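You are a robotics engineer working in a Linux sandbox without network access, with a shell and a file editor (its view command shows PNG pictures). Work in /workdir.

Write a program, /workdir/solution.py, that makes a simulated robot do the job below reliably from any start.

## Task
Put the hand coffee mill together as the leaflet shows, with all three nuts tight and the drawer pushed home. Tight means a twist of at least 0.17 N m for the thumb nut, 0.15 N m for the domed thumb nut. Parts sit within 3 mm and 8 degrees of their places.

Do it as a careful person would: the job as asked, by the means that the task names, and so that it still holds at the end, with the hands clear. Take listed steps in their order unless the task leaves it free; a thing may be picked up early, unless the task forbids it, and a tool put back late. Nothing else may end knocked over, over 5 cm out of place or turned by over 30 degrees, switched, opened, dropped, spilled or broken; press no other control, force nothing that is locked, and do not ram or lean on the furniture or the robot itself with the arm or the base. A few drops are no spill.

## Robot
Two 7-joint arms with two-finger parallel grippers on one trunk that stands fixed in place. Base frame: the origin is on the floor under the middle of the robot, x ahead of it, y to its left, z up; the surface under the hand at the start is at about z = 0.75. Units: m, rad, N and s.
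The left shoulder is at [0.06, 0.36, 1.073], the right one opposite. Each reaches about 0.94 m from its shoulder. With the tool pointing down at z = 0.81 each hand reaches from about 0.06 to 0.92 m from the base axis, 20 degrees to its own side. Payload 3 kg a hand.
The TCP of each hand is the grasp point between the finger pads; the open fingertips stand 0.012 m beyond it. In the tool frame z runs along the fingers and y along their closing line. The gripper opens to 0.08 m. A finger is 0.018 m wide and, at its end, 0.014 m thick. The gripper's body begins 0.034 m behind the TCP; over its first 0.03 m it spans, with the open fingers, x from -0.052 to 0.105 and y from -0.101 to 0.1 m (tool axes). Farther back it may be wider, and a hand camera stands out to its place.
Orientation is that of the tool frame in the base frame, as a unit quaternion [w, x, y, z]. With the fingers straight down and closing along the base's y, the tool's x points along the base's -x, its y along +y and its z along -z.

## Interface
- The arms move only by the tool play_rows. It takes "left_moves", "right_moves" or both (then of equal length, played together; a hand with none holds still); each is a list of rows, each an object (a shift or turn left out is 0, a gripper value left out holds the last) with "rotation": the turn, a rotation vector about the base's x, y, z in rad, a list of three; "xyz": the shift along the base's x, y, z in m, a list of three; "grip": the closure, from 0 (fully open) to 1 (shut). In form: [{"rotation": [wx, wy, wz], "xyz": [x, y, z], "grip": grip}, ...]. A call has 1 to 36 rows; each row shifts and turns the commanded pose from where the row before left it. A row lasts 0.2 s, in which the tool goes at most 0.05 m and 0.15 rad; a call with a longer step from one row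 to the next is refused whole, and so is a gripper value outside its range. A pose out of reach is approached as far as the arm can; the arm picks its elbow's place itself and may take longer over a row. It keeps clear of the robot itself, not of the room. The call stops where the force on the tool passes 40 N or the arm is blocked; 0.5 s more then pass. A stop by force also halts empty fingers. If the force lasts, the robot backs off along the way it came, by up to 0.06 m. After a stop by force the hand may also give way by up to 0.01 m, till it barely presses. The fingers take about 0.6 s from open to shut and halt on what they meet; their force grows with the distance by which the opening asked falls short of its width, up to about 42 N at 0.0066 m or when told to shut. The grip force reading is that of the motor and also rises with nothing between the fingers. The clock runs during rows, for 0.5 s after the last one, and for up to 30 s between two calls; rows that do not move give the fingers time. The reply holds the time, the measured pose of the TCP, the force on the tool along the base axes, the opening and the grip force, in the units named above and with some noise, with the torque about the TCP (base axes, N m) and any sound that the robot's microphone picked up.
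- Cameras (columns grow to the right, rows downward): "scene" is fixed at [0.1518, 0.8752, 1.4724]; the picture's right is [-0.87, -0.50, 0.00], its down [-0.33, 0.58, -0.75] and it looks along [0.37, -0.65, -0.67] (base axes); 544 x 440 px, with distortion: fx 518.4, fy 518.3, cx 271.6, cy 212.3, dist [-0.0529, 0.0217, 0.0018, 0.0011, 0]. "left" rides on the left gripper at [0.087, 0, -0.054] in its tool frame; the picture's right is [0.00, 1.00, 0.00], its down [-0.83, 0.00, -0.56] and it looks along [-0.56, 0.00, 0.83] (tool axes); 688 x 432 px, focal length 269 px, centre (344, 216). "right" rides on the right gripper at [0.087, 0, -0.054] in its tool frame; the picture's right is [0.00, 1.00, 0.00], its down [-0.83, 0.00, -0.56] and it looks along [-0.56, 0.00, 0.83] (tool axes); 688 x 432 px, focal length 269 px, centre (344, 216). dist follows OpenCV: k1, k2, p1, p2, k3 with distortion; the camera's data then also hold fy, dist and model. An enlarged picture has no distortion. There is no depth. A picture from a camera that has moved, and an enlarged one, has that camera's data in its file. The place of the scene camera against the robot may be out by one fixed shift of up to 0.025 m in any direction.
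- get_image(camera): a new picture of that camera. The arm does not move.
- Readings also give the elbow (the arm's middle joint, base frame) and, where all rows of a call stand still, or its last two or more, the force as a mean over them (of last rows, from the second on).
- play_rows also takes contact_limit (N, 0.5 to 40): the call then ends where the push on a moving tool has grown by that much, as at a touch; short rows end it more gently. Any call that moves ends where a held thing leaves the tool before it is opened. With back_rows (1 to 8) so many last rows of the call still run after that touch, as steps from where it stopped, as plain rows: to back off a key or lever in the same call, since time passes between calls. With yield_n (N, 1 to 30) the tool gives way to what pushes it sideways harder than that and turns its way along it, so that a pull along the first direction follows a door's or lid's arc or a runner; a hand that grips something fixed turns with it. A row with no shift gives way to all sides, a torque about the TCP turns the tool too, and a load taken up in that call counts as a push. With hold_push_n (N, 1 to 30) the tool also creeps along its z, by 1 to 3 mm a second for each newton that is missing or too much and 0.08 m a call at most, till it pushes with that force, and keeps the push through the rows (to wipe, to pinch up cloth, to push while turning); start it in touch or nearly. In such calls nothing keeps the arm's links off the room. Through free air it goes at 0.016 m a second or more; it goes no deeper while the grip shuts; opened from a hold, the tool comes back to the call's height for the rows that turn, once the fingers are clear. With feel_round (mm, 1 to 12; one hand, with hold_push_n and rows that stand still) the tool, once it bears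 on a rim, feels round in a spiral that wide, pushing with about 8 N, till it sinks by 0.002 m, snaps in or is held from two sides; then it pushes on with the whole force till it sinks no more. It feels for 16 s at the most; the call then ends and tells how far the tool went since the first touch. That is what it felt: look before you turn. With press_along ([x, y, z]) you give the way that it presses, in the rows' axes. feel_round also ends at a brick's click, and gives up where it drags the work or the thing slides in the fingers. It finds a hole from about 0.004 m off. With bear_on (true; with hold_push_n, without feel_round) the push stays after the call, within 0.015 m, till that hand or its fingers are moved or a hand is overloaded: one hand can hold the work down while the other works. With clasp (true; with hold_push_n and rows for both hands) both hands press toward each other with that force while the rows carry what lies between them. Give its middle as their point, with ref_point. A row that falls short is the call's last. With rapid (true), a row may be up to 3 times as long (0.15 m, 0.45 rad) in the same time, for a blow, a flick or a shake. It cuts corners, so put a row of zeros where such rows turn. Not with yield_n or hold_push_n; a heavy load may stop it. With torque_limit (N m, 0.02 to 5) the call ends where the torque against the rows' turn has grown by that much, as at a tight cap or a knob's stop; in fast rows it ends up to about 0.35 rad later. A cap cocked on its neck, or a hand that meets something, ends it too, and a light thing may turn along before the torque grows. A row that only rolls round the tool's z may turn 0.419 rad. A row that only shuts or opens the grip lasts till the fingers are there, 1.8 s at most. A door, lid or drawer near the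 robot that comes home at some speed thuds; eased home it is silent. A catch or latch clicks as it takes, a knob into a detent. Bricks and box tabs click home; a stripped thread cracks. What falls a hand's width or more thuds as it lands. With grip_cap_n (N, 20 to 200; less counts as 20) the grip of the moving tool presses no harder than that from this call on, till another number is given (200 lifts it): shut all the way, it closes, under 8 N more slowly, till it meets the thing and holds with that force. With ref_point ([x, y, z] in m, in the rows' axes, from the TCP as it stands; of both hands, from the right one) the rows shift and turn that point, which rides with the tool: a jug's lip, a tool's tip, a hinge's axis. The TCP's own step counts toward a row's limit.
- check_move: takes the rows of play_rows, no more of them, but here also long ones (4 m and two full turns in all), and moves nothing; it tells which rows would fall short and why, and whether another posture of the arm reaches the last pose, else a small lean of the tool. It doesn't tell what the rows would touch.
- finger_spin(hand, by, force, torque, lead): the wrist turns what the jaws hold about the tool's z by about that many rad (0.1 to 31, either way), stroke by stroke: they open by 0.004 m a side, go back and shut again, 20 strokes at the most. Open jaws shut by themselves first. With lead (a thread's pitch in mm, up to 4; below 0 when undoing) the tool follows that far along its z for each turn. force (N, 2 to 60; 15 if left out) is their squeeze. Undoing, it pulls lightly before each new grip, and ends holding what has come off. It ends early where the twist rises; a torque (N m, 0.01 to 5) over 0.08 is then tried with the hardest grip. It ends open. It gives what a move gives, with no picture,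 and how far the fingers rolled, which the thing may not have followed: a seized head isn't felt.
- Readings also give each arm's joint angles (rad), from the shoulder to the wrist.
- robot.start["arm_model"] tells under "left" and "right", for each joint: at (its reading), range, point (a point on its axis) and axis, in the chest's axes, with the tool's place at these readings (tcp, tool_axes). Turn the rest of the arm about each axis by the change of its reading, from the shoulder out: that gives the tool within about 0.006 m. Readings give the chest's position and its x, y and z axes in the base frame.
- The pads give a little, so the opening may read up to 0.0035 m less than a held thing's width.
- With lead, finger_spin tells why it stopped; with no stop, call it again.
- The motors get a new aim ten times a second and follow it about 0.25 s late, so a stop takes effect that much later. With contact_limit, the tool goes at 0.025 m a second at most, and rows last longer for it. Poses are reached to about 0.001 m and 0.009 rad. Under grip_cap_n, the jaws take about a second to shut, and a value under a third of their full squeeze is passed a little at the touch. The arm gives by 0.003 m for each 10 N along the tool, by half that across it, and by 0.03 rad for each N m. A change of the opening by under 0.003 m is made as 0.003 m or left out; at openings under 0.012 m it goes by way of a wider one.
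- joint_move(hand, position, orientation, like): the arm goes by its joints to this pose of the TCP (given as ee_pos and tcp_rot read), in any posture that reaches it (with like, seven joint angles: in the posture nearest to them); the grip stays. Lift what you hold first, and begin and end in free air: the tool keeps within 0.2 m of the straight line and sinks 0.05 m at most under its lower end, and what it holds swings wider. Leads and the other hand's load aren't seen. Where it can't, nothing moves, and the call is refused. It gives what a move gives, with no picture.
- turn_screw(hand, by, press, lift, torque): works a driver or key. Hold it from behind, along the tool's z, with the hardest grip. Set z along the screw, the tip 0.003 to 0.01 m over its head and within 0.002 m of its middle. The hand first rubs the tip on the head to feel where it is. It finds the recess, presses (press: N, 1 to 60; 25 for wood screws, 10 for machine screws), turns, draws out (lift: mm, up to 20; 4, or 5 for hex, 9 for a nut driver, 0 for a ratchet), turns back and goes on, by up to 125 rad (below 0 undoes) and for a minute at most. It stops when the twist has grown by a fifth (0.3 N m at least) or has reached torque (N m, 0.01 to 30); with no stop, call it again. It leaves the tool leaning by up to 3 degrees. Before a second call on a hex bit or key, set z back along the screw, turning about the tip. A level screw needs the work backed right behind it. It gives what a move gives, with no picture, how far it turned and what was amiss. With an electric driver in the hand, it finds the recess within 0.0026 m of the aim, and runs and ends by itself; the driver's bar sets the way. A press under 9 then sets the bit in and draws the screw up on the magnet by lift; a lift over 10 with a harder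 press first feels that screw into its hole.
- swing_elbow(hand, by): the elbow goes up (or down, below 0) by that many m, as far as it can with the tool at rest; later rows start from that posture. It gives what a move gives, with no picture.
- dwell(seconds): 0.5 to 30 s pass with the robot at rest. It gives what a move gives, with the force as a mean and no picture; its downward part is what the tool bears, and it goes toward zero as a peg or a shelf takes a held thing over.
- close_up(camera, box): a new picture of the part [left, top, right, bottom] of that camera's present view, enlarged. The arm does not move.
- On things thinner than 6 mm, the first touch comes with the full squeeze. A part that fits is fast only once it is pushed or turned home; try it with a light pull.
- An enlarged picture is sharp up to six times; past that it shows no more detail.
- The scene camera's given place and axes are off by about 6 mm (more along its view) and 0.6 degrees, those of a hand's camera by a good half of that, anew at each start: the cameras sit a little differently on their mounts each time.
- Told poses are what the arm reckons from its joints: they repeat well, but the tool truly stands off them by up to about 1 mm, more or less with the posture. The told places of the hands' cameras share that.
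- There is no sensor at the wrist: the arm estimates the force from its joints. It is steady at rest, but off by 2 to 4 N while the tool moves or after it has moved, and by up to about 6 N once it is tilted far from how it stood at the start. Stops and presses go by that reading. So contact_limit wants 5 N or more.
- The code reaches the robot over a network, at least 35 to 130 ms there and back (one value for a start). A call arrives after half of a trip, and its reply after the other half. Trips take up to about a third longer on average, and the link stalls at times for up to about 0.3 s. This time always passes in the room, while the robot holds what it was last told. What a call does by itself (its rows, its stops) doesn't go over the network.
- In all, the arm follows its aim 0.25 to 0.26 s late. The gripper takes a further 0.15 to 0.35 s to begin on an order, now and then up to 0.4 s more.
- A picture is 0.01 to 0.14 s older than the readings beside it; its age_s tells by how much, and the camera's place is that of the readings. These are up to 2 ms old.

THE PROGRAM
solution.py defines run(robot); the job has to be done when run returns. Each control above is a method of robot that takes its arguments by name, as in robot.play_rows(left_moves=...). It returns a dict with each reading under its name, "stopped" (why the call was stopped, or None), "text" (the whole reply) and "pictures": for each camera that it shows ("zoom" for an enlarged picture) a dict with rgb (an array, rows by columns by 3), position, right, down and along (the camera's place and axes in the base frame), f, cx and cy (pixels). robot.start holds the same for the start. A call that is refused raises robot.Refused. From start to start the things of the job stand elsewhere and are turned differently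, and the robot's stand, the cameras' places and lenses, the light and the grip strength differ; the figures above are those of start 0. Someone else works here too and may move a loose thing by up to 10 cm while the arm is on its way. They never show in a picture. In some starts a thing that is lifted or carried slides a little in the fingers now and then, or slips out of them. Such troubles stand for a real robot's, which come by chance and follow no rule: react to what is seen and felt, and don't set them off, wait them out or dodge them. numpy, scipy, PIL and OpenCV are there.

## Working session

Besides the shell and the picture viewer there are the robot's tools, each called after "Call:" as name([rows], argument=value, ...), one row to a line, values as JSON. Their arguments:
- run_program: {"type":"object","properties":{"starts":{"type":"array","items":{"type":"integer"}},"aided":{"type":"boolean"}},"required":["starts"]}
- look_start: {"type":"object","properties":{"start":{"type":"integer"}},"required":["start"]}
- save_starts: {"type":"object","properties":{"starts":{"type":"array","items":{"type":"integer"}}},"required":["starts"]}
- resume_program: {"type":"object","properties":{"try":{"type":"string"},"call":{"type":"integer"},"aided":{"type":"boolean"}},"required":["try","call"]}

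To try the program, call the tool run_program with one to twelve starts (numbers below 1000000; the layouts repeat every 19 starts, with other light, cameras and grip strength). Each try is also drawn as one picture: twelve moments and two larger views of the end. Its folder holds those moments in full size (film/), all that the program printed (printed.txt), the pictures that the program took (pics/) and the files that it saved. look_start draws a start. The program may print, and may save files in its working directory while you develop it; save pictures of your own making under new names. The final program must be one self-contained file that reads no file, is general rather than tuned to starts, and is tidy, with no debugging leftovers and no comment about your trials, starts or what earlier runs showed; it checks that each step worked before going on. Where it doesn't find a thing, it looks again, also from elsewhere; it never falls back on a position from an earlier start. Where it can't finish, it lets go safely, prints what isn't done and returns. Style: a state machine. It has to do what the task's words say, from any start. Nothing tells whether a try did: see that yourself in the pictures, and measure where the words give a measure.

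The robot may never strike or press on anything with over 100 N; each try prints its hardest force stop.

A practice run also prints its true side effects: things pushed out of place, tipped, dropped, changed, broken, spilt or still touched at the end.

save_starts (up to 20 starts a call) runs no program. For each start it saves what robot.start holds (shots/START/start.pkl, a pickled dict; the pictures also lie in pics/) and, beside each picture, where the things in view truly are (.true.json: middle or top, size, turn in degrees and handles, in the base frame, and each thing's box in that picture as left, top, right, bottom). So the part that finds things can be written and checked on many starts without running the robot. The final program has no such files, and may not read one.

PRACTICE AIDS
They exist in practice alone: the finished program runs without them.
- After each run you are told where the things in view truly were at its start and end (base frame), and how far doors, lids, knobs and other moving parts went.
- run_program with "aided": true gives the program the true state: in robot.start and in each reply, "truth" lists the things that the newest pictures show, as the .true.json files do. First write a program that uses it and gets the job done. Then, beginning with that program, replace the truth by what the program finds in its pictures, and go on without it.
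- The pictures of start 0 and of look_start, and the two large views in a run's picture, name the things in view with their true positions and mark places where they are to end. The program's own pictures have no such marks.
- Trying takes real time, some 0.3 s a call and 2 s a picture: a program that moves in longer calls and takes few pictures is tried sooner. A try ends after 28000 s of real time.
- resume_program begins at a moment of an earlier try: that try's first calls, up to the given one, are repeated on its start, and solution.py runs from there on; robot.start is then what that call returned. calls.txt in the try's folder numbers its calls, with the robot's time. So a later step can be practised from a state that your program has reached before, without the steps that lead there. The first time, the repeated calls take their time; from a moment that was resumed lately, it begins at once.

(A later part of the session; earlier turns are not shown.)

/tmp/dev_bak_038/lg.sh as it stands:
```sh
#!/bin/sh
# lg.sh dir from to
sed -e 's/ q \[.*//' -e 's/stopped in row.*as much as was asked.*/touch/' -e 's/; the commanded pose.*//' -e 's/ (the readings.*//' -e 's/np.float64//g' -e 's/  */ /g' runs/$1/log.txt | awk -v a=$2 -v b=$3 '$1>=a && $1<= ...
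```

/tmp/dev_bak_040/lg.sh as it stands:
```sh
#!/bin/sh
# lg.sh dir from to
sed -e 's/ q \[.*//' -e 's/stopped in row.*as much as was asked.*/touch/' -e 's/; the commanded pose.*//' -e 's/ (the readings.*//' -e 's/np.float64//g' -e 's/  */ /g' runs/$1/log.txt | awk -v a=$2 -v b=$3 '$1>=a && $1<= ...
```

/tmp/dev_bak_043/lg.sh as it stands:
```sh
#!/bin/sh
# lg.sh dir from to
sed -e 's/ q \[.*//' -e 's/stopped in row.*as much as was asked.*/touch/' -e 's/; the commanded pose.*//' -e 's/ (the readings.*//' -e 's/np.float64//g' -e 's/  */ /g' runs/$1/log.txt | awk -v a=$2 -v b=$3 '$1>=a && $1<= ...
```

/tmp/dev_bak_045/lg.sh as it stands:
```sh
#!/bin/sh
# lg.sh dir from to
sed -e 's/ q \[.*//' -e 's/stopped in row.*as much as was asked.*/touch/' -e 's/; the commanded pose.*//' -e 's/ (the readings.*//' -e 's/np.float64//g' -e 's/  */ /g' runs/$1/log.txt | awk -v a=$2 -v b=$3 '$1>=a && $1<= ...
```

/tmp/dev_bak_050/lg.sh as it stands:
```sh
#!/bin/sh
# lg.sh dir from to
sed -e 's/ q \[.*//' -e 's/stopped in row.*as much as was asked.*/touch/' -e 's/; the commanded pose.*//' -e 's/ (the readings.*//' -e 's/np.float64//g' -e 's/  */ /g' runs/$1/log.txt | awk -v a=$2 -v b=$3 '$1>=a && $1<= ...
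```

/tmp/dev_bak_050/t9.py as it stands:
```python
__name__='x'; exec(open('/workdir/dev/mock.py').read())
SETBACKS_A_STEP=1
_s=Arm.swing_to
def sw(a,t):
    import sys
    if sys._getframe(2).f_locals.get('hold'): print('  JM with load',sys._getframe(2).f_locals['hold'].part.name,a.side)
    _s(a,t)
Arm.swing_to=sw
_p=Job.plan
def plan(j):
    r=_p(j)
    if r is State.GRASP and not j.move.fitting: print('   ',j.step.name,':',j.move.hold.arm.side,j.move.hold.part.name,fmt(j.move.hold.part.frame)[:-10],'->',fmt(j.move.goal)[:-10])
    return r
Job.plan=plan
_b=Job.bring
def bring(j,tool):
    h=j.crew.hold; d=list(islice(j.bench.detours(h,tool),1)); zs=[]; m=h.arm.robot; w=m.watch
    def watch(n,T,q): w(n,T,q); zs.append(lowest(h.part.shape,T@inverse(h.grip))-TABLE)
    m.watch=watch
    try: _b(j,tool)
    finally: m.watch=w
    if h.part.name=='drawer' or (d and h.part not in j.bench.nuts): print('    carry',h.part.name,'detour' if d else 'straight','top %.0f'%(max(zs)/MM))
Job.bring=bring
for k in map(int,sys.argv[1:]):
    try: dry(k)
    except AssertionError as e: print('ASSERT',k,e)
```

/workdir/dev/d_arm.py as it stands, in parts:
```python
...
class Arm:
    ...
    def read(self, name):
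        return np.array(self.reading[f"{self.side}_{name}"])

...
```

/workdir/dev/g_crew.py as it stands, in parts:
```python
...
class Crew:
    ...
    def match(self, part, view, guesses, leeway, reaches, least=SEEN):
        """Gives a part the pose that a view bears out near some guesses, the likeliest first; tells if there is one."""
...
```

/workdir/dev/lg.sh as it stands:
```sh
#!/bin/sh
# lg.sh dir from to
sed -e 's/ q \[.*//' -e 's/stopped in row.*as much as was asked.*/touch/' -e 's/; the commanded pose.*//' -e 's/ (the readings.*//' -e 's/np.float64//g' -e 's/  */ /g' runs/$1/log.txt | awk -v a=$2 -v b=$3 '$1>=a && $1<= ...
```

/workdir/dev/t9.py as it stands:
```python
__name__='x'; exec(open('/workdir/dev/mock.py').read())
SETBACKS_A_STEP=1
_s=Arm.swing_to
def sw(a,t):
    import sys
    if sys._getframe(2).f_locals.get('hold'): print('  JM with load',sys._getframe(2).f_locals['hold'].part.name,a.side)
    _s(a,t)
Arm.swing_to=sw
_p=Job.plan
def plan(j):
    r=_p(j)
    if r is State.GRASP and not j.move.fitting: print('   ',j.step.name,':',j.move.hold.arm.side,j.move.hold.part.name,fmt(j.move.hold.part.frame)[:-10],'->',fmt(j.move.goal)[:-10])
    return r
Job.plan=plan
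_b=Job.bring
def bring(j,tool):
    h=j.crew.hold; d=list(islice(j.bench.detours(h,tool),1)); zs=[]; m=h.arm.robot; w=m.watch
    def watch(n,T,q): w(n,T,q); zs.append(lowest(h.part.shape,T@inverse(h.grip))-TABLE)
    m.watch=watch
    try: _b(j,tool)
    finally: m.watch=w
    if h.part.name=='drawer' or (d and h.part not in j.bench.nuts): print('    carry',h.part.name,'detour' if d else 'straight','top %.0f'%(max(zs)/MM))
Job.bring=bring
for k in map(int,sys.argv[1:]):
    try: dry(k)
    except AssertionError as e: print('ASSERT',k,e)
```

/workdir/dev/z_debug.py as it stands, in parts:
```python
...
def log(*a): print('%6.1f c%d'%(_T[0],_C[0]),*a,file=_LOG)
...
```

```bash
cd /workdir && sed -i 's/_s=Arm.swing_to/_s=Arm.change_posture/; s/Arm.swing_to=sw/Arm.change_posture=sw/' dev/t9.py && sh dev/build.sh z_debug.py && (OMP_NUM_THREADS=1 nohup python3 dev/t9.py $(seq 0 18) > /tmp/dry.txt 2>&1 &) ; sleep 120; cat /tmp/dry.txt; cat dev/build.sh; cat dev/z_debug.py | head -30
```

```text
    case : left case [622.0 269.0 750.0] yaw -2.0 -> [592.0 269.0 750.0] yaw -2.0
    spindle : left domed nut [756.0 195.0 750.0] yaw 28.0 -> [460.0 540.0 750.0] yaw 28.0
    carry domed nut detour top 132
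    ring burr : left ring burr [444.0 287.0 750.0] yaw -62.0 -> [640.0 60.0 750.0] yaw -62.0
    carry ring burr detour top 54
    carry drawer straight top 21
The mill is put together.
== 0: 826 s, 205 calls, 135 pics, 0 jm, 8 se, cpu 49 {'views left': 4, ('things', 'domed nut', 'TIGHTEN', 'left'): 0, 'views right': 4}
    case : left case [762.0 296.0 750.0] yaw -173.0 -> [732.0 296.0 750.0] yaw -158.0
    carry drawer detour top 124
The mill is put together.
== 1: 765 s, 168 calls, 111 pics, 0 jm, 2 se, cpu 31 {'views left': 4, ('things', 'ring burr', 'SEAT', 'left'): 1, ('things', 'domed nut', 'TIGHTEN', 'left'): 0}
    drawer : right drawer [812.4 -92.6 750.0] yaw -55.0 -> [463.4 -45.6 750.0] yaw -55.0
    carry drawer straight top 54
    carry drawer detour top 101
The mill is put together.
== 2: 852 s, 182 calls, 115 pics, 2 jm, 5 se, cpu 24 {'views left': 4, ('things', 'ring burr', 'SEAT', 'left'): 1, ('things', 'domed nut', 'TIGHTEN', 'left'): 0, 'views right': 4}
#!/bin/sh
cd /workdir/dev && cat a_geom.py b_fit.py e_find.py c_parts.py d_arm.py f_plan.py g_crew.py h_job.py $1 > ../solution.py && python3 -m py_compile ../solution.py && rm -rf ../__pycache__


# ---- development only
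import pickle, time, traceback, sys
_LOG=open('log.txt','w',buffering=1); _N=[0]; _T=[0.0]; _C=[0]; _J=[None]; _TAG=['']; _CAP=[2800]
def log(*a): print('%6.1f c%d'%(_T[0],_C[0]),*a,file=_LOG)
def fmt(T): return '[%.1f %.1f %.1f] y%.1f t%.1f'%(*(T[:3,3]/MM),math.degrees(yaw_of(T)),math.degrees(tilt_of(T)))
def _draw(placed,tag):
    ims={}
    for view,shape,rel in placed:
        if id(view) not in ims: ims[id(view)]=(255*(view.rgb[:,:,::-1]/255.)**0.7).astype(np.uint8).copy()
        im=ims[id(view)]; t=Trace(view,shape,rel,0.6*MM)
        if len(t.points):
            m=t.likeness(np.zeros(len(t.points)),0.2*MM)[0].max(1)
            for (u,v),k in zip(t.pixels,m): cv2.circle(im,(int(u*16),int(v*16)),12,(0,255,0) if k>0.4 else (0,0,255),-1,cv2.LINE_AA,4)
    for k,im in enumerate(ims.values()): cv2.imwrite('d%03d_%s%d.jpg'%(_N[0],tag,k),im,[1,80])
    _N[0]+=1
def _name(shape):
    j=_J[0]; return next((p.name.split()[0] for p in j.bench.parts if p.shape is shape),'square')
_locate=locate
def locate(shapes,views,guess,leeway,reach):
    f,m=_locate(shapes,views,guess,leeway,reach); who=sys._getframe(1).f_code.co_name
    if who=='fit': who=sys._getframe(2).f_code.co_name
    if who not in('spot','<listcomp>','<genexpr>','sight_square','best_of') and _J[0].bench.case.frame is not None:
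        b=_J[0].bench; n=_name(shapes[0]); rel=inverse(b.case.frame)@f
        if who=='match' and sys._getframe(2).f_locals['best']>m and sys._getframe(2).f_locals['guess'] is not sys._getframe(2).f_locals['guesses'][0]: return f,m
        log('   fit d%03d'%_N[0],who,n,'met %.2f'%m,'d',((f[:3,3]-guess[:3,3])/MM).round(1),np.degrees(turn_between(guess,f)).round(1),fmt(f) if n=='case' or np.linalg.norm(rel[:2,3])>.2 else 'rel '+fmt(rel))
        _draw(laid(shapes,views,f),n)
    elif who=='sight_square': _J[0]._sq=(views,shapes); _J[0]._sqm=getattr(_J[0],'_sqm',[])[-3:]+[round(m,2)]
    return f,m
```

Call:
run_program(starts=[160,161,162,163,164,165,166,167,168,169,170,171])

```text
start 160: the program ran to its end; ended at 1016 s after 617 calls; force stops 0; side effects: none; picture: runs/057_start160/film.png
truly, at the start (base frame, m): mill case middle [0.653, 0.28, 0.802], turned -175.0 degrees; burr spindle middle [0.665, 0.585, 0.808], turned 23.0 degrees; ring burr middle [0.4, 0.495, 0.765], turned -156.0 degrees; hopper middle [0.552, 0.527, 0.777], turned 106.0 degrees; thrust collar middle [0.392, 0.212, 0.754], turned -82.0 degrees; crank middle [0.74, 0.078, 0.769], turned -101.0 degrees; grounds drawer middle [0.571, 0.036, 0.771], turned -49.0 degrees; thumb nut middle [0.473, 0.291, 0.759], turned -128.0 degrees; thumb nut middle [0.868, 0.042, 0.759], turned 15.0 degrees; domed thumb nut middle [0.528, 0.368, 0.76], turned -127.0 degrees; vanilla syrup middle [0.578, -0.115, 0.816], turned -84.0 degrees; mint syrup middle [0.508, -0.19, 0.816], turned -87.0 degrees; cherry syrup middle [0.668, -0.195, 0.816], turned -98.0 degrees
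truly, at the end (base frame, m): mill case middle [0.627, 0.275, 0.802], turned -154.0 degrees; burr spindle middle [0.626, 0.275, 0.862], turned -160.0 degrees; ring burr middle [0.627, 0.275, 0.832], turned -154.0 degrees; hopper middle [0.626, 0.275, 0.864], turned 71.0 degrees; thrust collar middle [0.626, 0.275, 0.895], turned -129.0 degrees; crank middle [0.586, 0.255, 0.918], turned -153.0 degrees; grounds drawer middle [0.618, 0.293, 0.783], turned -154.0 degrees; thumb nut middle [0.6, 0.198, 0.85], turned -154.0 degrees; thumb nut middle [0.653, 0.353, 0.85], turned -159.0 degrees; domed thumb nut middle [0.625, 0.275, 0.919], turned -68.0 degrees; syrup stand middle [0.563, -0.38, 0.767], turned -90.0 degrees
spindle: the spindle has begun to slide in the fingers
The mill is put together.

start 161: the program ran to its end; ended at 1156 s after 594 calls; force stops 0; side effects: none; picture: runs/057_start161/film.png
truly, at the start (base frame, m): mill case middle [0.723, 0.198, 0.802], turned 180.0 degrees; burr spindle middle [0.481, 0.362, 0.808], turned -2.0 degrees; ring burr middle [0.582, 0.101, 0.765], turned -14.0 degrees; hopper middle [0.736, 0.598, 0.777], turned -10.0 degrees; thrust collar middle [0.685, 0.444, 0.754], turned 11.0 degrees; crank middle [0.741, -0.005, 0.769], turned 42.0 degrees; grounds drawer middle [0.456, -0.057, 0.771], turned -168.0 degrees; thumb nut middle [0.531, 0.238, 0.759], turned 32.0 degrees; thumb nut middle [0.6, -0.035, 0.759], turned -155.0 degrees; domed thumb nut middle [0.72, 0.08, 0.76], turned 45.0 degrees; vanilla syrup middle [0.628, -0.165, 0.816], turned -84.0 degrees; mint syrup middle [0.558, -0.24, 0.816], turned -87.0 degrees; cherry syrup middle [0.718, -0.245, 0.816], turned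 -98.0 degrees
truly, at the end (base frame, m): mill case middle [0.69, 0.192, 0.802], turned -147.0 degrees; burr spindle middle [0.689, 0.192, 0.862], turned 117.0 degrees; ring burr middle [0.689, 0.192, 0.832], turned -145.0 degrees; hopper middle [0.689, 0.192, 0.864], turned 78.0 degrees; thrust collar middle [0.689, 0.192, 0.895], turned -74.0 degrees; crank middle [0.652, 0.168, 0.918], turned -146.0 degrees; grounds drawer middle [0.68, 0.209, 0.783], turned -147.0 degrees; thumb nut middle [0.673, 0.112, 0.85], turned 1.0 degrees; thumb nut middle [0.706, 0.273, 0.85], turned 159.0 degrees; domed thumb nut middle [0.689, 0.192, 0.919], turned 17.0 degrees
The mill is put together.

start 162: the program ran to its end; ended at 1117 s after 636 calls; force stops 0; side effects: none; picture: runs/057_start162/film.png
truly, at the start (base frame, m): mill case middle [0.477, 0.32, 0.802], turned 66.0 degrees; burr spindle middle [0.635, 0.338, 0.808], turned 35.0 degrees; ring burr middle [0.578, 0.495, 0.765], turned 65.0 degrees; hopper middle [0.567, 0.638, 0.777], turned 164.0 degrees; thrust collar middle [0.697, 0.328, 0.754], turned 158.0 degrees; crank middle [0.634, 0.175, 0.769], turned -64.0 degrees; grounds drawer middle [0.532, 0.03, 0.771], turned -81.0 degrees; thumb nut middle [0.406, 0.469, 0.759], turned 98.0 degrees; thumb nut middle [0.418, 0.158, 0.759], turned -83.0 degrees; domed thumb nut middle [0.696, 0.057, 0.76], turned 70.0 degrees; vanilla syrup middle [0.578, -0.115, 0.816], turned -84.0 degrees; mint syrup middle [0.508, -0.19, 0.816], turned -87.0 degrees; cherry syrup middle [0.668, -0.195, 0.816], turned -98.0 degrees
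truly, at the end (base frame, m): mill case middle [0.479, 0.315, 0.802], turned 28.0 degrees; burr spindle middle [0.48, 0.314, 0.862], turned 112.0 degrees; ring burr middle [0.479, 0.314, 0.832], turned 29.0 degrees; hopper middle [0.48, 0.314, 0.864], turned -107.0 degrees; grounds drawer middle [0.489, 0.298, 0.783], turned 28.0 degrees; thumb nut middle [0.455, 0.236, 0.85], turned -148.0 degrees; thumb nut middle [0.503, 0.393, 0.85], turned -27.0 degrees; domed thumb nut middle [0.481, 0.314, 0.919], turned 119.0 degrees; syrup stand middle [0.563, -0.38, 0.767], turned -90.0 degrees
drawer: the part slipped out of the fingers
The mill is put together.

start 163: the program ran to its end; ended at 1290 s after 728 calls; force stops 0; side effects: none; picture: runs/057_start163/film.png
truly, at the start (base frame, m): mill case middle [0.501, 0.2, 0.802], turned -36.0 degrees; burr spindle middle [0.661, 0.186, 0.808], turned -13.0 degrees; ring burr middle [0.548, 0.358, 0.765], turned 151.0 degrees; hopper middle [0.647, 0.518, 0.777], turned 4.0 degrees; thrust collar middle [0.444, 0.381, 0.754], turned -127.0 degrees; crank middle [0.788, 0.001, 0.769], turned -2.0 degrees; grounds drawer middle [0.584, -0.015, 0.771], turned -28.0 degrees; thumb nut middle [0.711, 0.08, 0.759], turned -140.0 degrees; thumb nut middle [0.722, 0.281, 0.759], turned -88.0 degrees; domed thumb nut middle [0.65, 0.269, 0.76], turned 163.0 degrees; syrup stand middle [0.613, -0.43, 0.767], turned -90.0 degrees; dip pump middle [0.733, -0.605, 0.832], turned -90.0 degrees; dip pump middle [0.733, -0.66, 0.832], turned -90.0 degrees; mint syrup middle [0.558, -0.24, 0.816], turned -87.0 degrees; dip pump middle [0.733, -0.715, 0.832], turned -90.0 degrees
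truly, at the end (base frame, m): mill case middle [0.503, 0.196, 0.802], turned -49.0 degrees; burr spindle middle [0.504, 0.195, 0.862], turned 125.0 degrees; ring burr middle [0.503, 0.194, 0.832], turned 131.0 degrees; hopper middle [0.504, 0.195, 0.864], turned -4.0 degrees; thrust collar middle [0.504, 0.195, 0.895], turned -125.0 degrees; crank middle [0.533, 0.161, 0.918], turned -49.0 degrees; grounds drawer middle [0.488, 0.182, 0.783], turned -49.0 degrees; thumb nut middle [0.585, 0.19, 0.85], turned -159.0 degrees; thumb nut middle [0.421, 0.201, 0.85], turned 144.0 degrees; domed thumb nut middle [0.504, 0.194, 0.919], turned 169.0 degrees
ring burr: the part slipped out of the fingers
crank: the part slipped out of the fingers
The mill is put together.

start 164: the program ran to its end; ended at 1059 s after 617 calls; force stops 0; side effects: none; picture: runs/057_start164/film.png
truly, at the start (base frame, m): mill case middle [0.674, 0.264, 0.802], turned -91.0 degrees; burr spindle middle [0.66, 0.425, 0.808], turned -68.0 degrees; ring burr middle [0.517, 0.307, 0.765], turned 50.0 degrees; hopper middle [0.47, 0.475, 0.777], turned -114.0 degrees; thrust collar middle [0.595, 0.62, 0.754], turned 26.0 degrees; crank middle [0.562, 0.144, 0.769], turned -174.0 degrees; grounds drawer middle [0.575, -0.048, 0.771], turned -110.0 degrees; thumb nut middle [0.618, 0.052, 0.759], turned -152.0 degrees; thumb nut middle [0.378, 0.188, 0.759], turned -50.0 degrees; domed thumb nut middle [0.693, 0.153, 0.76], turned 162.0 degrees; vanilla syrup middle [0.628, -0.165, 0.816], turned -84.0 degrees; mint syrup middle [0.558, -0.24, 0.816], turned -87.0 degrees
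truly, at the end (base frame, m): mill case middle [0.668, 0.293, 0.802], turned -19.0 degrees; burr spindle middle [0.668, 0.293, 0.862], turned -25.0 degrees; ring burr middle [0.668, 0.293, 0.832], turned 161.0 degrees; hopper middle [0.668, 0.294, 0.864], turned -154.0 degrees; thrust collar middle [0.668, 0.294, 0.895], turned 7.0 degrees; crank middle [0.71, 0.279, 0.918], turned -19.0 degrees; grounds drawer middle [0.662, 0.274, 0.783], turned -19.0 degrees; thumb nut middle [0.594, 0.257, 0.85], turned 179.0 degrees; thumb nut middle [0.742, 0.329, 0.85], turned -80.0 degrees; domed thumb nut middle [0.669, 0.293, 0.919], turned -6.0 degrees
The mill is put together.

start 165: the program ran to its end; ended at 1058 s after 620 calls; force stops 0; side effects: none; picture: runs/057_start165/film.png
truly, at the start (base frame, m): mill case middle [0.662, 0.209, 0.802], turned -88.0 degrees; burr spindle middle [0.677, 0.533, 0.808], turned 12.0 degrees; ring burr middle [0.489, 0.223, 0.765], turned 159.0 degrees; hopper middle [0.594, 0.471, 0.777], turned 91.0 degrees; thrust collar middle [0.538, 0.296, 0.754], turned 52.0 degrees; crank middle [0.731, 0.031, 0.769], turned 79.0 degrees; grounds drawer middle [0.518, 0.02, 0.771], turned -78.0 degrees; thumb nut middle [0.544, 0.112, 0.759], turned 34.0 degrees; thumb nut middle [0.541, 0.349, 0.759], turned -90.0 degrees; domed thumb nut middle [0.822, -0.082, 0.76], turned 71.0 degrees; mint syrup middle [0.558, -0.24, 0.816], turned -87.0 degrees; vanilla syrup middle [0.628, -0.165, 0.816], turned -84.0 degrees
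truly, at the end (base frame, m): mill case middle [0.657, 0.219, 0.802], turned -53.0 degrees; burr spindle middle [0.658, 0.219, 0.862], turned -59.0 degrees; ring burr middle [0.657, 0.219, 0.832], turned -52.0 degrees; hopper middle [0.658, 0.219, 0.864], turned 172.0 degrees; thrust collar middle [0.658, 0.219, 0.895], turned -1.0 degrees; crank middle [0.685, 0.183, 0.918], turned -53.0 degrees; grounds drawer middle [0.641, 0.207, 0.783], turned -53.0 degrees; thumb nut middle [0.576, 0.23, 0.85], turned -32.0 degrees; thumb nut middle [0.738, 0.208, 0.85], turned -99.0 degrees; domed thumb nut middle [0.659, 0.218, 0.919], turned -39.0 degrees
The mill is put together.

start 166: the program ran to its end; ended at 1073 s after 625 calls; force stops 0; side effects: none; picture: runs/057_start166/film.png
truly, at the start (base frame, m): mill case middle [0.663, 0.36, 0.802], turned -90.0 degrees; burr spindle middle [0.51, 0.443, 0.808], turned -137.0 degrees; ring burr middle [0.593, 0.218, 0.765], turned 131.0 degrees; hopper middle [0.62, 0.716, 0.777], turned 170.0 degrees; thrust collar middle [0.762, 0.514, 0.754], turned 95.0 degrees; crank middle [0.709, 0.212, 0.769], turned 165.0 degrees; grounds drawer middle [0.519, 0.042, 0.771], turned -180.0 degrees; thumb nut middle [0.496, 0.174, 0.759], turned 66.0 degrees; thumb nut middle [0.53, 0.371, 0.759], turned 117.0 degrees; domed thumb nut middle [0.424, 0.216, 0.76], turned 179.0 degrees; vanilla syrup middle [0.628, -0.065, 0.816], turned -84.0 degrees; mint syrup middle [0.558, -0.14, 0.816], turned -87.0 degrees; cherry syrup middle [0.718, -0.145, 0.816], turned -98.0 degrees
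truly, at the end (base frame, m): mill case middle [0.659, 0.362, 0.802], turned -26.0 degrees; burr spindle middle [0.659, 0.362, 0.862], turned 147.0 degrees; ring burr middle [0.658, 0.362, 0.832], turned -26.0 degrees; hopper middle [0.659, 0.362, 0.864], turned -161.0 degrees; thrust collar middle [0.66, 0.361, 0.895], turned 68.0 degrees; crank middle [0.7, 0.342, 0.917], turned -27.0 degrees; grounds drawer middle [0.649, 0.345, 0.783], turned -26.0 degrees; thumb nut middle [0.736, 0.388, 0.85], turned 62.0 degrees; thumb nut middle [0.581, 0.335, 0.85], turned 174.0 degrees; domed thumb nut middle [0.66, 0.361, 0.919], turned 32.0 degrees
The mill is put together.

start 167: the program ran to its end; ended at 1166 s after 682 calls; force stops 1, the hardest at 40 N; side effects: none; picture: runs/057_start167/film.png
truly, at the start (base frame, m): mill case middle [0.5, 0.075, 0.802], turned 10.0 degrees; burr spindle middle [0.612, 0.435, 0.808], turned -81.0 degrees; ring burr middle [0.539, 0.229, 0.765], turned 129.0 degrees; hopper middle [0.62, 0.652, 0.777], turned 57.0 degrees; thrust collar middle [0.706, 0.502, 0.754], turned -3.0 degrees; crank middle [0.73, 0.273, 0.769], turned -178.0 degrees; grounds drawer middle [0.779, 0.018, 0.771], turned -156.0 degrees; thumb nut middle [0.543, 0.474, 0.759], turned -63.0 degrees; thumb nut middle [0.714, 0.325, 0.759], turned -61.0 degrees; domed thumb nut middle [0.547, 0.372, 0.76], turned -132.0 degrees; vanilla syrup middle [0.678, -0.115, 0.816], turned -84.0 degrees; mint syrup middle [0.608, -0.19, 0.816], turned -87.0 degrees; cherry syrup middle [0.768, -0.195, 0.816], turned -98.0 degrees
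truly, at the end (base frame, m): mill case middle [0.509, 0.07, 0.802], turned -36.0 degrees; burr spindle middle [0.51, 0.069, 0.863], turned -134.0 degrees; ring burr middle [0.509, 0.069, 0.832], turned 143.0 degrees; hopper middle [0.51, 0.069, 0.864], turned 9.0 degrees; thrust collar middle [0.511, 0.069, 0.895], turned -37.0 degrees; crank middle [0.546, 0.041, 0.917], turned -37.0 degrees; grounds drawer middle [0.497, 0.054, 0.783], turned -36.0 degrees; thumb nut middle [0.428, 0.057, 0.85], turned -68.0 degrees; thumb nut middle [0.59, 0.082, 0.85], turned -82.0 degrees; domed thumb nut middle [0.511, 0.068, 0.919], turned 65.0 degrees
crank: the part slipped out of the fingers
crank: the part slipped out of the fingers
domed nut: the left arm was stopped: stopped in row 1 (left hand): the force on the tool passed its limit at 40 N (the readings are from after the stop); the commanded pose is now the measured one
The mill is put together.

start 168: the program ran to its end; ended at 1208 s after 652 calls; force stops 0; side effects: none; picture: runs/057_start168/film.png
truly, at the start (base frame, m): mill case middle [0.653, 0.303, 0.802], turned 76.0 degrees; burr spindle middle [0.355, 0.458, 0.808], turned -89.0 degrees; ring burr middle [0.497, 0.45, 0.765], turned 160.0 degrees; hopper middle [0.698, 0.569, 0.777], turned 93.0 degrees; thrust collar middle [0.567, 0.679, 0.754], turned -122.0 degrees; crank middle [0.475, 0.343, 0.769], turned 109.0 degrees; grounds drawer middle [0.453, 0.094, 0.771], turned 115.0 degrees; thumb nut middle [0.466, 0.243, 0.759], turned 15.0 degrees; thumb nut middle [0.364, 0.329, 0.759], turned -167.0 degrees; domed thumb nut middle [0.573, 0.138, 0.76], turned 171.0 degrees; vanilla syrup middle [0.578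, -0.115, 0.816], turned -84.0 degrees; mint syrup middle [0.508, -0.19, 0.816], turned -87.0 degrees; cherry syrup middle [0.668, -0.195, 0.816], turned -98.0 degrees
truly, at the end (base frame, m): mill case middle [0.624, 0.3, 0.802], turned -16.0 degrees; burr spindle middle [0.626, 0.3, 0.863], turned -112.0 degrees; ring burr middle [0.625, 0.3, 0.832], turned 165.0 degrees; hopper middle [0.626, 0.3, 0.864], turned 30.0 degrees; thrust collar middle [0.626, 0.299, 0.895], turned -135.0 degrees; crank middle [0.669, 0.287, 0.917], turned -16.0 degrees; grounds drawer middle [0.62, 0.281, 0.783], turned -16.0 degrees; thumb nut middle [0.696, 0.34, 0.85], turned 14.0 degrees; thumb nut middle [0.553, 0.259, 0.85], turned 64.0 degrees; domed thumb nut middle [0.627, 0.299, 0.919], turned 174.0 degrees; syrup stand middle [0.563, -0.38, 0.767], turned -90.0 degrees
case: the part slipped out of the fingers
domed nut: the part slipped out of the fingers
The mill is put together.

start 169: the program ran to its end; ended at 1084 s after 615 calls; force stops 0; side effects: none; picture: runs/057_start169/film.png
truly, at the start (base frame, m): mill case middle [0.66, 0.402, 0.802], turned -85.0 degrees; burr spindle middle [0.681, 0.264, 0.808], turned -80.0 degrees; ring burr middle [0.409, 0.385, 0.765], turned -57.0 degrees; hopper middle [0.689, 0.669, 0.777], turned 157.0 degrees; thrust collar middle [0.542, 0.475, 0.754], turned 123.0 degrees; crank middle [0.723, 0.067, 0.769], turned -159.0 degrees; grounds drawer middle [0.554, 0.137, 0.771], turned -19.0 degrees; thumb nut middle [0.47, 0.31, 0.759], turned -105.0 degrees; thumb nut middle [0.318, 0.248, 0.759], turned -133.0 degrees; domed thumb nut middle [0.734, 0.141, 0.76], turned -67.0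 degrees; vanilla syrup middle [0.578, -0.065, 0.816], turned -84.0 degrees; mint syrup middle [0.508, -0.14, 0.816], turned -87.0 degrees; cherry syrup middle [0.668, -0.145, 0.816], turned -98.0 degrees
truly, at the end (base frame, m): mill case middle [0.622, 0.373, 0.802], turned -51.0 degrees; burr spindle middle [0.623, 0.373, 0.862], turned -144.0 degrees; ring burr middle [0.622, 0.373, 0.832], turned -51.0 degrees; hopper middle [0.623, 0.373, 0.864], turned 174.0 degrees; thrust collar middle [0.623, 0.373, 0.895], turned 73.0 degrees; crank middle [0.653, 0.34, 0.918], turned -48.0 degrees; grounds drawer middle [0.607, 0.361, 0.783], turned -51.0 degrees; thumb nut middle [0.704, 0.365, 0.85], turned -127.0 degrees; thumb nut middle [0.541, 0.382, 0.85], turned -20.0 degrees; domed thumb nut middle [0.623, 0.373, 0.919], turned 103.0 degrees; dip pump middle [0.683, -0.505, 0.832], turned -90.0 degrees
The mill is put together.

start 170: the program ran to its end; ended at 1086 s after 639 calls; force stops 1, the hardest at 40 N; side effects: none; picture: runs/057_start170/film.png
truly, at the start (base frame, m): mill case middle [0.696, 0.194, 0.802], turned 180.0 degrees; burr spindle middle [0.483, 0.374, 0.808], turned 124.0 degrees; ring burr middle [0.56, 0.357, 0.765], turned 0.0 degrees; hopper middle [0.725, 0.531, 0.777], turned -68.0 degrees; thrust collar middle [0.572, 0.179, 0.754], turned -160.0 degrees; crank middle [0.82, -0.044, 0.769], turned -61.0 degrees; grounds drawer middle [0.615, -0.019, 0.771], turned -48.0 degrees; thumb nut middle [0.448, 0.266, 0.759], turned 10.0 degrees; thumb nut middle [0.44, 0.162, 0.759], turned 161.0 degrees; domed thumb nut middle [0.714, 0.393, 0.76], turned 23.0 degrees; mint syrup middle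 [0.608, -0.24, 0.816], turned -87.0 degrees; vanilla syrup middle [0.678, -0.165, 0.816], turned -84.0 degrees
truly, at the end (base frame, m): mill case middle [0.685, 0.191, 0.802], turned -164.0 degrees; burr spindle middle [0.685, 0.191, 0.862], turned -80.0 degrees; ring burr middle [0.685, 0.19, 0.832], turned 15.0 degrees; hopper middle [0.686, 0.191, 0.864], turned -119.0 degrees; thrust collar middle [0.685, 0.19, 0.895], turned 40.0 degrees; crank middle [0.643, 0.179, 0.918], turned -164.0 degrees; grounds drawer middle [0.68, 0.21, 0.783], turned -164.0 degrees; thumb nut middle [0.645, 0.119, 0.85], turned -54.0 degrees; thumb nut middle [0.725, 0.262, 0.85], turned 127.0 degrees; domed thumb nut middle [0.685, 0.191, 0.919], turned 67.0 degrees
collar: the part slipped out of the fingers
The mill is put together.

start 171: the program ran to its end; ended at 1267 s after 671 calls; force stops 0; side effects: none; picture: runs/057_start171/film.png
truly, at the start (base frame, m): mill case middle [0.622, 0.269, 0.802], turned -2.0 degrees; burr spindle middle [0.753, 0.283, 0.808], turned -66.0 degrees; ring burr middle [0.444, 0.287, 0.765], turned -62.0 degrees; hopper middle [0.667, 0.592, 0.777], turned 71.0 degrees; thrust collar middle [0.552, 0.386, 0.754], turned -53.0 degrees; crank middle [0.488, 0.1, 0.769], turned 25.0 degrees; grounds drawer middle [0.495, -0.053, 0.771], turned 137.0 degrees; thumb nut middle [0.44, 0.187, 0.759], turned -108.0 degrees; thumb nut middle [0.771, 0.056, 0.759], turned 58.0 degrees; domed thumb nut middle [0.756, 0.195, 0.76], turned 28.0 degrees; vanilla syrup middle [0.628, -0.165, 0.816], turned -84.0 degrees; mint syrup middle [0.558, -0.24, 0.816], turned -87.0 degrees; cherry syrup middle [0.718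, -0.245, 0.816], turned -98.0 degrees
truly, at the end (base frame, m): mill case middle [0.589, 0.28, 0.802], turned -61.0 degrees; burr spindle middle [0.59, 0.28, 0.862], turned -156.0 degrees; ring burr middle [0.589, 0.28, 0.832], turned 119.0 degrees; hopper middle [0.59, 0.28, 0.864], turned -16.0 degrees; thrust collar middle [0.589, 0.28, 0.895], turned -71.0 degrees; crank middle [0.612, 0.242, 0.918], turned -59.0 degrees; grounds drawer middle [0.572, 0.27, 0.783], turned -61.0 degrees; thumb nut middle [0.668, 0.257, 0.85], turned -133.0 degrees; thumb nut middle [0.51, 0.302, 0.85], turned 44.0 degrees; domed thumb nut middle [0.59, 0.279, 0.919], turned -45.0 degrees
case: the part slipped out of the fingers
The mill is put together.
```

```bash
cd /workdir; cat /tmp/dry.txt | grep "==\|Not done\|ASSERT\|: the\|no " | cut -c1-200; grep -n "40 N" runs/057_start167/log.txt runs/057_start170/log.txt | cut -c1-170; T=$(grep "40 N" runs/057_start167/log.txt | head -1 | awk '{print int($1)}'); sh dev/lg.sh 057_start167 $((T-45)) $((T+25)) 170;  T=$(grep "40 N" runs/057_start170/log.txt | head -1 | awk '{print int($1)}'); sh dev/lg.sh 057_start170 $((T-12)) $((T+5)) 170; grep "sight_crank" runs/057_start162/log.txt | cut -c1-170
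```

```text
== 0: 826 s, 205 calls, 135 pics, 0 jm, 8 se, cpu 49 {'views left': 4, ('things', 'domed nut', 'TIGHTEN', 'left'): 0, 'views right': 4}
== 1: 765 s, 168 calls, 111 pics, 0 jm, 2 se, cpu 31 {'views left': 4, ('things', 'ring burr', 'SEAT', 'left'): 1, ('things', 'domed nut', 'TIGHTEN', 'left'): 0}
== 2: 852 s, 182 calls, 115 pics, 2 jm, 5 se, cpu 24 {'views left': 4, ('things', 'ring burr', 'SEAT', 'left'): 1, ('things', 'domed nut', 'TIGHTEN', 'left'): 0, 'views right': 4}
== 3: 831 s, 184 calls, 130 pics, 1 jm, 7 se, cpu 57 {'views left': 4, ('things', 'ring burr', 'SEAT', 'left'): 1, ('things', 'domed nut', 'TIGHTEN', 'left'): 0, 'views right': 4}
== 4: 798 s, 181 calls, 127 pics, 1 jm, 6 se, cpu 74 {'views left': 4, ('things', 'ring burr', 'SEAT', 'left'): 1, ('things', 'domed nut', 'TIGHTEN', 'left'): 0, 'views right': 4}
== 5: 816 s, 193 calls, 122 pics, 2 jm, 2 se, cpu 327 {'views left': 4, ('things', 'ring burr', 'SEAT', 'left'): 1, ('things', 'domed nut', 'TIGHTEN', 'left'): 0}
== 6: 804 s, 190 calls, 118 pics, 1 jm, 9 se, cpu 276 {'views left': 4, ('things', 'ring burr', 'SEAT', 'left'): 1, ('things', 'domed nut', 'TIGHTEN', 'left'): 0}
== 7: 865 s, 209 calls, 135 pics, 0 jm, 11 se, cpu 312 {'views left': 4, ('things', 'ring burr', 'SEAT', 'left'): 1, 'views right': 4, ('things', 'domed nut', 'TIGHTEN', 'left'): 0}
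== 8: 848 s, 195 calls, 122 pics, 0 jm, 5 se, cpu 57 {'views left': 4, ('things', 'ring burr', 'SEAT', 'left'): 1, ('things', 'domed nut', 'TIGHTEN', 'left'): 0}
== 9: 847 s, 169 calls, 111 pics, 0 jm, 2 se, cpu 53 {'views left': 4, ('things', 'ring burr', 'SEAT', 'left'): 1, ('things', 'domed nut', 'TIGHTEN', 'left'): 0}
== 10: 810 s, 180 calls, 127 pics, 1 jm, 5 se, cpu 43 {'views left': 4, ('things', 'ring burr', 'SEAT', 'left'): 1, ('things', 'domed nut', 'TIGHTEN', 'left'): 0, 'views right': 4}
== 11: 832 s, 186 calls, 133 pics, 1 jm, 6 se, cpu 35 {'views left': 4, ('things', 'ring burr', 'SEAT', 'left'): 1, ('arm', 'domed nut', 'TIGHTEN', 'left'): 12, ('things', 'domed nut', 'TIGHTEN', 'lef
== 12: 811 s, 192 calls, 131 pics, 0 jm, 8 se, cpu 61 {'views left': 4, ('things', 'ring burr', 'SEAT', 'left'): 1, ('things', 'domed nut', 'TIGHTEN', 'left'): 0, 'views right': 4}
== 13: 891 s, 184 calls, 130 pics, 0 jm, 10 se, cpu 49 {'views left': 4, ('things', 'ring burr', 'SEAT', 'left'): 1, 'views right': 4, ('things', 'domed nut', 'TIGHTEN', 'left'): 0}
== 14: 796 s, 176 calls, 123 pics, 1 jm, 4 se, cpu 57 {'views left': 4, ('things', 'ring burr', 'SEAT', 'left'): 1, ('things', 'domed nut', 'TIGHTEN', 'left'): 0}
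== 15: 812 s, 197 calls, 134 pics, 2 jm, 5 se, cpu 53 {'views left': 4, ('things', 'ring burr', 'SEAT', 'left'): 1, ('things', 'domed nut', 'TIGHTEN', 'left'): 0, 'views right': 4}
== 16: 863 s, 207 calls, 135 pics, 1 jm, 8 se, cpu 88 {'views left': 4, ('things', 'ring burr', 'SEAT', 'left'): 1, ('things', 'domed nut', 'TIGHTEN', 'left'): 0, 'views right': 4}
== 17: 834 s, 180 calls, 130 pics, 1 jm, 3 se, cpu 62 {'views left': 4, ('things', 'ring burr', 'SEAT', 'left'): 1, ('things', 'domed nut', 'TIGHTEN', 'left'): 0, 'views right': 4}
== 18: 860 s, 203 calls, 126 pics, 1 jm, 7 se, cpu 90 {'views left': 4, ('things', 'ring burr', 'SEAT', 'left'): 1, 'views right': 4, ('things', 'domed nut', 'TIGHTEN', 'left'): 0}
runs/057_start167/log.txt:262: 748.6 c434    call play_rows 1.0s stopped in row 1 (left hand): the force on the tool passed its limit at 40 N (the readings are from after
runs/057_start167/log.txt:263: 748.6 c434   SETBACK the left arm was stopped: stopped in row 1 (left hand): the force on the tool passed its limit at 40 N (the readings a
runs/057_start170/log.txt:198: 638.0 c360    call play_rows 1.6s stopped in row 4 (left hand): the force on the tool passed its limit at 40 N (the readings are from after
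 710.6 c403 make_out d101 crank met 0.70 ev 524 [693.5 235.8 750.5] y-109.7 t0.0 -> [693.0 235.8 750.8] y-109.6 t0.3
 710.6 c403 PLAN crank
 710.6 c403 move left crank at [693.0 235.8 750.8] y-109.6 t0.3 h-1.9>-0.1 lean 0.30>0.30 fit cpu 0.2
 710.6 c403 GRASP crank
 719.1 c405 fit d102 match crank met 0.74 d [-0.5 0.1 0.3] [-0. 0.1 0. ] [692.5 236.0 751.1] y-109.6 t0.3
 721.6 c407 feel short -0.3 F [0.0, -0.4, 0.4] side [ 0.8 -0.4 -0.3]
 725.1 c411 grip 11.2 26.8
 726.1 c413 fit d103 match crank met 0.75 d [-0.4 0.2 0.6] [-1.3 -0. -0. ] [692.4 235.5 771.2] y-109.4 t1.3
 726.1 c413 CARRY crank
 730.2 c414 SEAT crank
 730.2 c415 fit d104 match crank met 0.73 d [ 0. -1.4 0.2] [-0.1 -0.4 -0.1] rel [1.0 0.0 184.2] y31.0 t0.6
 730.2 c416 fit d105 sight_case case met 0.95 d [ 0.5 0.2 -0.6] [-0. -0. -0.] [509.6 68.3 750.1] y-36.2 t0.0
 730.2 c417 square d106 [0.71, 0.55, 0.52, 0.54] False [1.1 0.2 154.8] y31.5 t0.0
 735.4 c421 feel short 1.7 F [-0.5, 0.1, 1.6] side [-0. 0.2 1.7]
 736.6 c422 grip 20.3 0.0
 738.4 c424 CHECK crank
 738.4 c425 fit d107 sight_case case met 0.93 d [ 0.1 0.1 -0.1] [-0. -0. -0.2] [509.7 68.4 750.0] y-36.4 t0.0
 738.4 c426 fit d108 match crank met 0.46 d [-0.2 -0.8 -0.4] [-0.6 1.4 0.9] rel [0.3 -0.8 150.3] y32.4 t1.6
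 738.4 c426 fit d109 match crank met 0.64 d [ 2. -0.8 -1.5] [1.8 2. 0.6] rel [1.4 0.2 151.6] y32.3 t9.2
 738.4 c426 PLAN crank
 738.4 c426 move left domed nut at [548.6 370.5 750.0] y0.0 t0.0 h0.5>-0.1 lean 0.00>-0.00 fit cpu 0.6
 738.4 c426 GRASP domed nut
 742.8 c428 fit d110 match domed met 0.59 d [-0.3 0.2 0.2] [ 0. -0. 0.] [548.3 370.7 750.2] y0.0 t0.0
 745.2 c430 feel short 0.5 F [-1.0, 1.3, -0.3] side [0.1 0.6 0.5]
 748.6 c434 call play_rows 1.0s stopped in row 1 (left hand): the force on the tool passed its limit at 40 N
 748.6 c434 SETBACK the left arm was stopped: stopped in row 1 (left hand): the force on the tool passed its limit at 40 N
 748.6 c434 RECOVER domed nut
 750.3 c435 PLAN domed nut
 750.3 c435 move left domed nut at [548.3 370.7 750.2] y0.0 t0.0 h1.0>0.4 lean 0.00>-0.00 fit cpu 0.7
 750.3 c435 GRASP domed nut
 752.3 c437 fit d111 match domed met 0.63 d [-0.2 -1.1 0.4] [-0. -0. -0.] [548.1 369.6 750.6] y0.0 t0.0
 754.8 c439 feel short 0.0 F [-0.1, 0.3, 0.3] side [0. 0.3 0. ]
 758.3 c443 grip 23.8 25.7
 759.3 c445 fit d112 match domed met 0.71 d [ 0.8 -0.8 0.7] [ 0.4 -0.5 0. ] [548.3 369.1 770.4] y0.0 t0.7
 759.3 c445 CARRY domed nut
 763.4 c446 SEAT domed nut
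 763.4 c447 fit d113 match domed met 0.75 d [ 0.4 0.6 -0.5] [ 0.2 -0.2 0. ] rel [-0.1 1.0 176.3] y0.1 t0.4
 763.4 c448 fit d114 sight_case case met 0.95 d [-0.4 -0.1 0.5] [-0. -0. -0.] [509.3 68.3 750.5] y-36.4 t0.0
 763.4 c449 square d115 [0.73, 0.73, 0.73, 0.73] False [1.2 -1.1 154.7] y31.5 t0.0
 767.8 c453 feel short 7.5 F [-0.1, -0.1, -0.7] side [-0. -0.5 7.5]
 771.0 c454 call play_rows 3.2s stopped in row 2 (left hand): it sank and bears again, or is held from two sides
 771.0 c454 wriggle short 1.7 F [1.1, 0.4, -0.6] side [ 0.5 -0.3 1.7]
 771.9 c455 grip 33.9 0.0
 628.7 c356 make_out d092 collar met 0.77 ev 391 [503.3 120.6 749.2] y-124.6 t0.7 -> [503.6 120.9 748.8] y-160.9 t0.6
 628.7 c356 PLAN collar
 628.7 c356 move left collar at [503.6 120.9 748.8] y-160.9 t0.6 h-0.7>-0.8 lean 0.00>0.01 fit cpu 0.7
 628.7 c356 GRASP collar
 635.3 c358 fit d093 match collar met 0.89 d [-0.1 -0. 0.1] [ 0. 0. -0.1] rel [193.0 18.3 -0.9] y3.4 t0.6
 638.0 c360 call play_rows 1.6s stopped in row 4 (left hand): the force on the tool passed its limit at 40 N
 638.0 c360 feel short 0.1 F [-0.6, 0.2, 0.2] side [-0. -0.4 0.1]
 642.1 c364 grip 31.0 31.6
 925.4 c515    fit d142 sight_crank crank met 0.68 d [-0.3 -0.3  0.4] [0.3 0.2 1.5] rel [-0.4 -0.1 150.4] y-96.7 t0.4
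 932.2 c522    fit d145 sight_crank crank met 0.63 d [ 0.3 -0.4 -0. ] [ 1.1 -0.4  1.5] rel [-0.3 -0.6 150.4] y-160.4 t1.4
 939.3 c529    fit d148 sight_crank crank met 0.71 d [ 0.4 -0.5 -0.5] [-0.5 -0.3  0.5] rel [-0.2 -1.2 149.9] y138.5 t1.0
 944.3 c533    fit d151 sight_crank crank met 0.69 d [0.1 0.2 0.3] [-0.4  0.1 -1. ] rel [-0.1 -1.1 150.2] y77.5 t0.6
 951.4 c540    fit d154 sight_crank crank met 0.65 d [ 0.8  0.3 -0.2] [-0.5  0.5  0.2] rel [0.7 -1.2 150.0] y17.7 t0.2
 957.8 c547    fit d157 sight_crank crank met 0.62 d [ 0.5  0.2 -0.4] [-0.1  0.3  0.5] rel [1.2 -1.3 149.6] y0.5 t0.5
```

```bash
cd /workdir && grep -n "cpu" dev/mock.py | head -3; python3 - <<'EOF'
import glob,re
for r in '043 045 046 050 056 057'.split():
  for d in sorted(glob.glob(f'runs/{r}_start*')):
    L=open(d+'/log.txt').read().split('\n'); st=''
    for i,l in enumerate(L):
        m=re.match(r'\s*[\d.]+ c\d+ ([A-Z_]+ .*)',l)
        if m: st=m.group(1)
        if 'call' in l and ('passed its limit' in l or 'blocked' in l):
            prev=next(x for x in L[i::-1] if ' fit ' in x or 'make_out' in x)
            print(d[5:],l.split()[0],st,'|',re.sub(r'.*play_rows|\(the read.*|the force on the tool passed its limit','',l)[:60],'|',re.sub(r'\s+',' ',L[i+1])[12:50],'|',re.sub(r'.*\] (rel )?\[',r'\1[',prev)[:40])
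EOF
```

```text
81:    t0=time.time(); j.run(); print('== %d: %.0f s, %d calls, %d pics, %d jm, %d se, cpu %.0f'%(k,m.t,m.n,m.pics,m.jm,m.se,time.time()-t0),near,flush=True); return j,m
043_start110 693.2 SEAT collar |  2.5s stopped in row 8 (left hand):  at 40 N  | feel short 1.7 F [1.4, -1.0, 1.7] side | [506.2 72.9 750.1] y-32.2 t0.0
045_start115 751.0 GRASP domed nut |  23.9s stopped in row 18 (left hand):  at 40 N  | travel: the left arm was stopped: stop |  727.1 c425    make_out d111 domed nut m
046_start134 246.8 SEAT ring burr |  1.1s stopped in row 3 (left hand):  at 40 N  | feel short 19.5 F [-3.1, -0.8, -2.0] s | [731.4 297.2 750.1] y-143.2 t0.0
050_start136 1446.7 CARRY drawer |  4.5s stopped in row 16 (left hand):  at 43 N  | travel: the left arm was stopped: stop | rel [56.0 -135.3 21.3] y46.6 t2.2
050_start136 1449.3 CARRY drawer |  2.6s stopped in row 10 (left hand):  at 40 N  | travel: the left arm was stopped: stop | rel [56.0 -135.3 21.3] y46.6 t2.2
050_start136 1452.8 CARRY drawer |  3.5s stopped in row 14 (left hand):  at 40 N  | travel: the left arm was stopped: stop | rel [56.0 -135.3 21.3] y46.6 t2.2
050_start136 1457.0 CARRY drawer |  4.2s stopped in row 17 (left hand):  at 40 N  | travel: the left arm was stopped: stop | rel [56.0 -135.3 21.3] y46.6 t2.2
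050_start136 1461.9 CARRY drawer |  4.9s stopped in row 22 (left hand):  at 40 N  | travel: the left arm was stopped: stop | rel [56.0 -135.3 21.3] y46.6 t2.2
050_start136 1466.9 CARRY drawer |  5.0s stopped in row 22 (left hand):  at 40 N  | travel: the left arm was stopped: stop | rel [56.0 -135.3 21.3] y46.6 t2.2
050_start136 1471.8 CARRY drawer |  4.9s stopped in row 22 (left hand):  at 40 N  | travel: the left arm was stopped: stop | rel [56.0 -135.3 21.3] y46.6 t2.2
050_start136 1476.8 CARRY drawer |  5.0s stopped in row 22 (left hand):  at 49 N  | travel: the left arm was stopped: stop | rel [56.0 -135.3 21.3] y46.6 t2.2
050_start136 1482.1 CARRY drawer |  5.3s stopped in row 23 (left hand):  at 64 N  | travel: the left arm was stopped: stop | rel [56.0 -135.3 21.3] y46.6 t2.2
050_start136 1487.0 CARRY drawer |  4.9s stopped in row 22 (left hand):  at 40 N  | travel: the left arm was stopped: stop | rel [56.0 -135.3 21.3] y46.6 t2.2
050_start136 1492.0 CARRY drawer |  5.0s stopped in row 22 (left hand):  at 46 N  | travel: the left arm was stopped: stop | rel [56.0 -135.3 21.3] y46.6 t2.2
056_start149 667.8 SEAT collar |  2.3s stopped in row 8 (left hand):  at 40 N  | feel short 2.0 F [0.4, 0.7, 3.0] side  | [617.0 274.9 749.7] y0.7 t0.0
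057_start167 748.6 GRASP domed nut |  1.0s stopped in row 1 (left hand):  at 40 N  | SETBACK the left arm was stopped: stop | [548.3 370.7 750.2] y0.0 t0.0
057_start170 638.0 GRASP collar |  1.6s stopped in row 4 (left hand):  at 40 N  | feel short 0.1 F [-0.6, 0.2, 0.2] side | rel [193.0 18.3 -0.9] y3.4 t0.6
```

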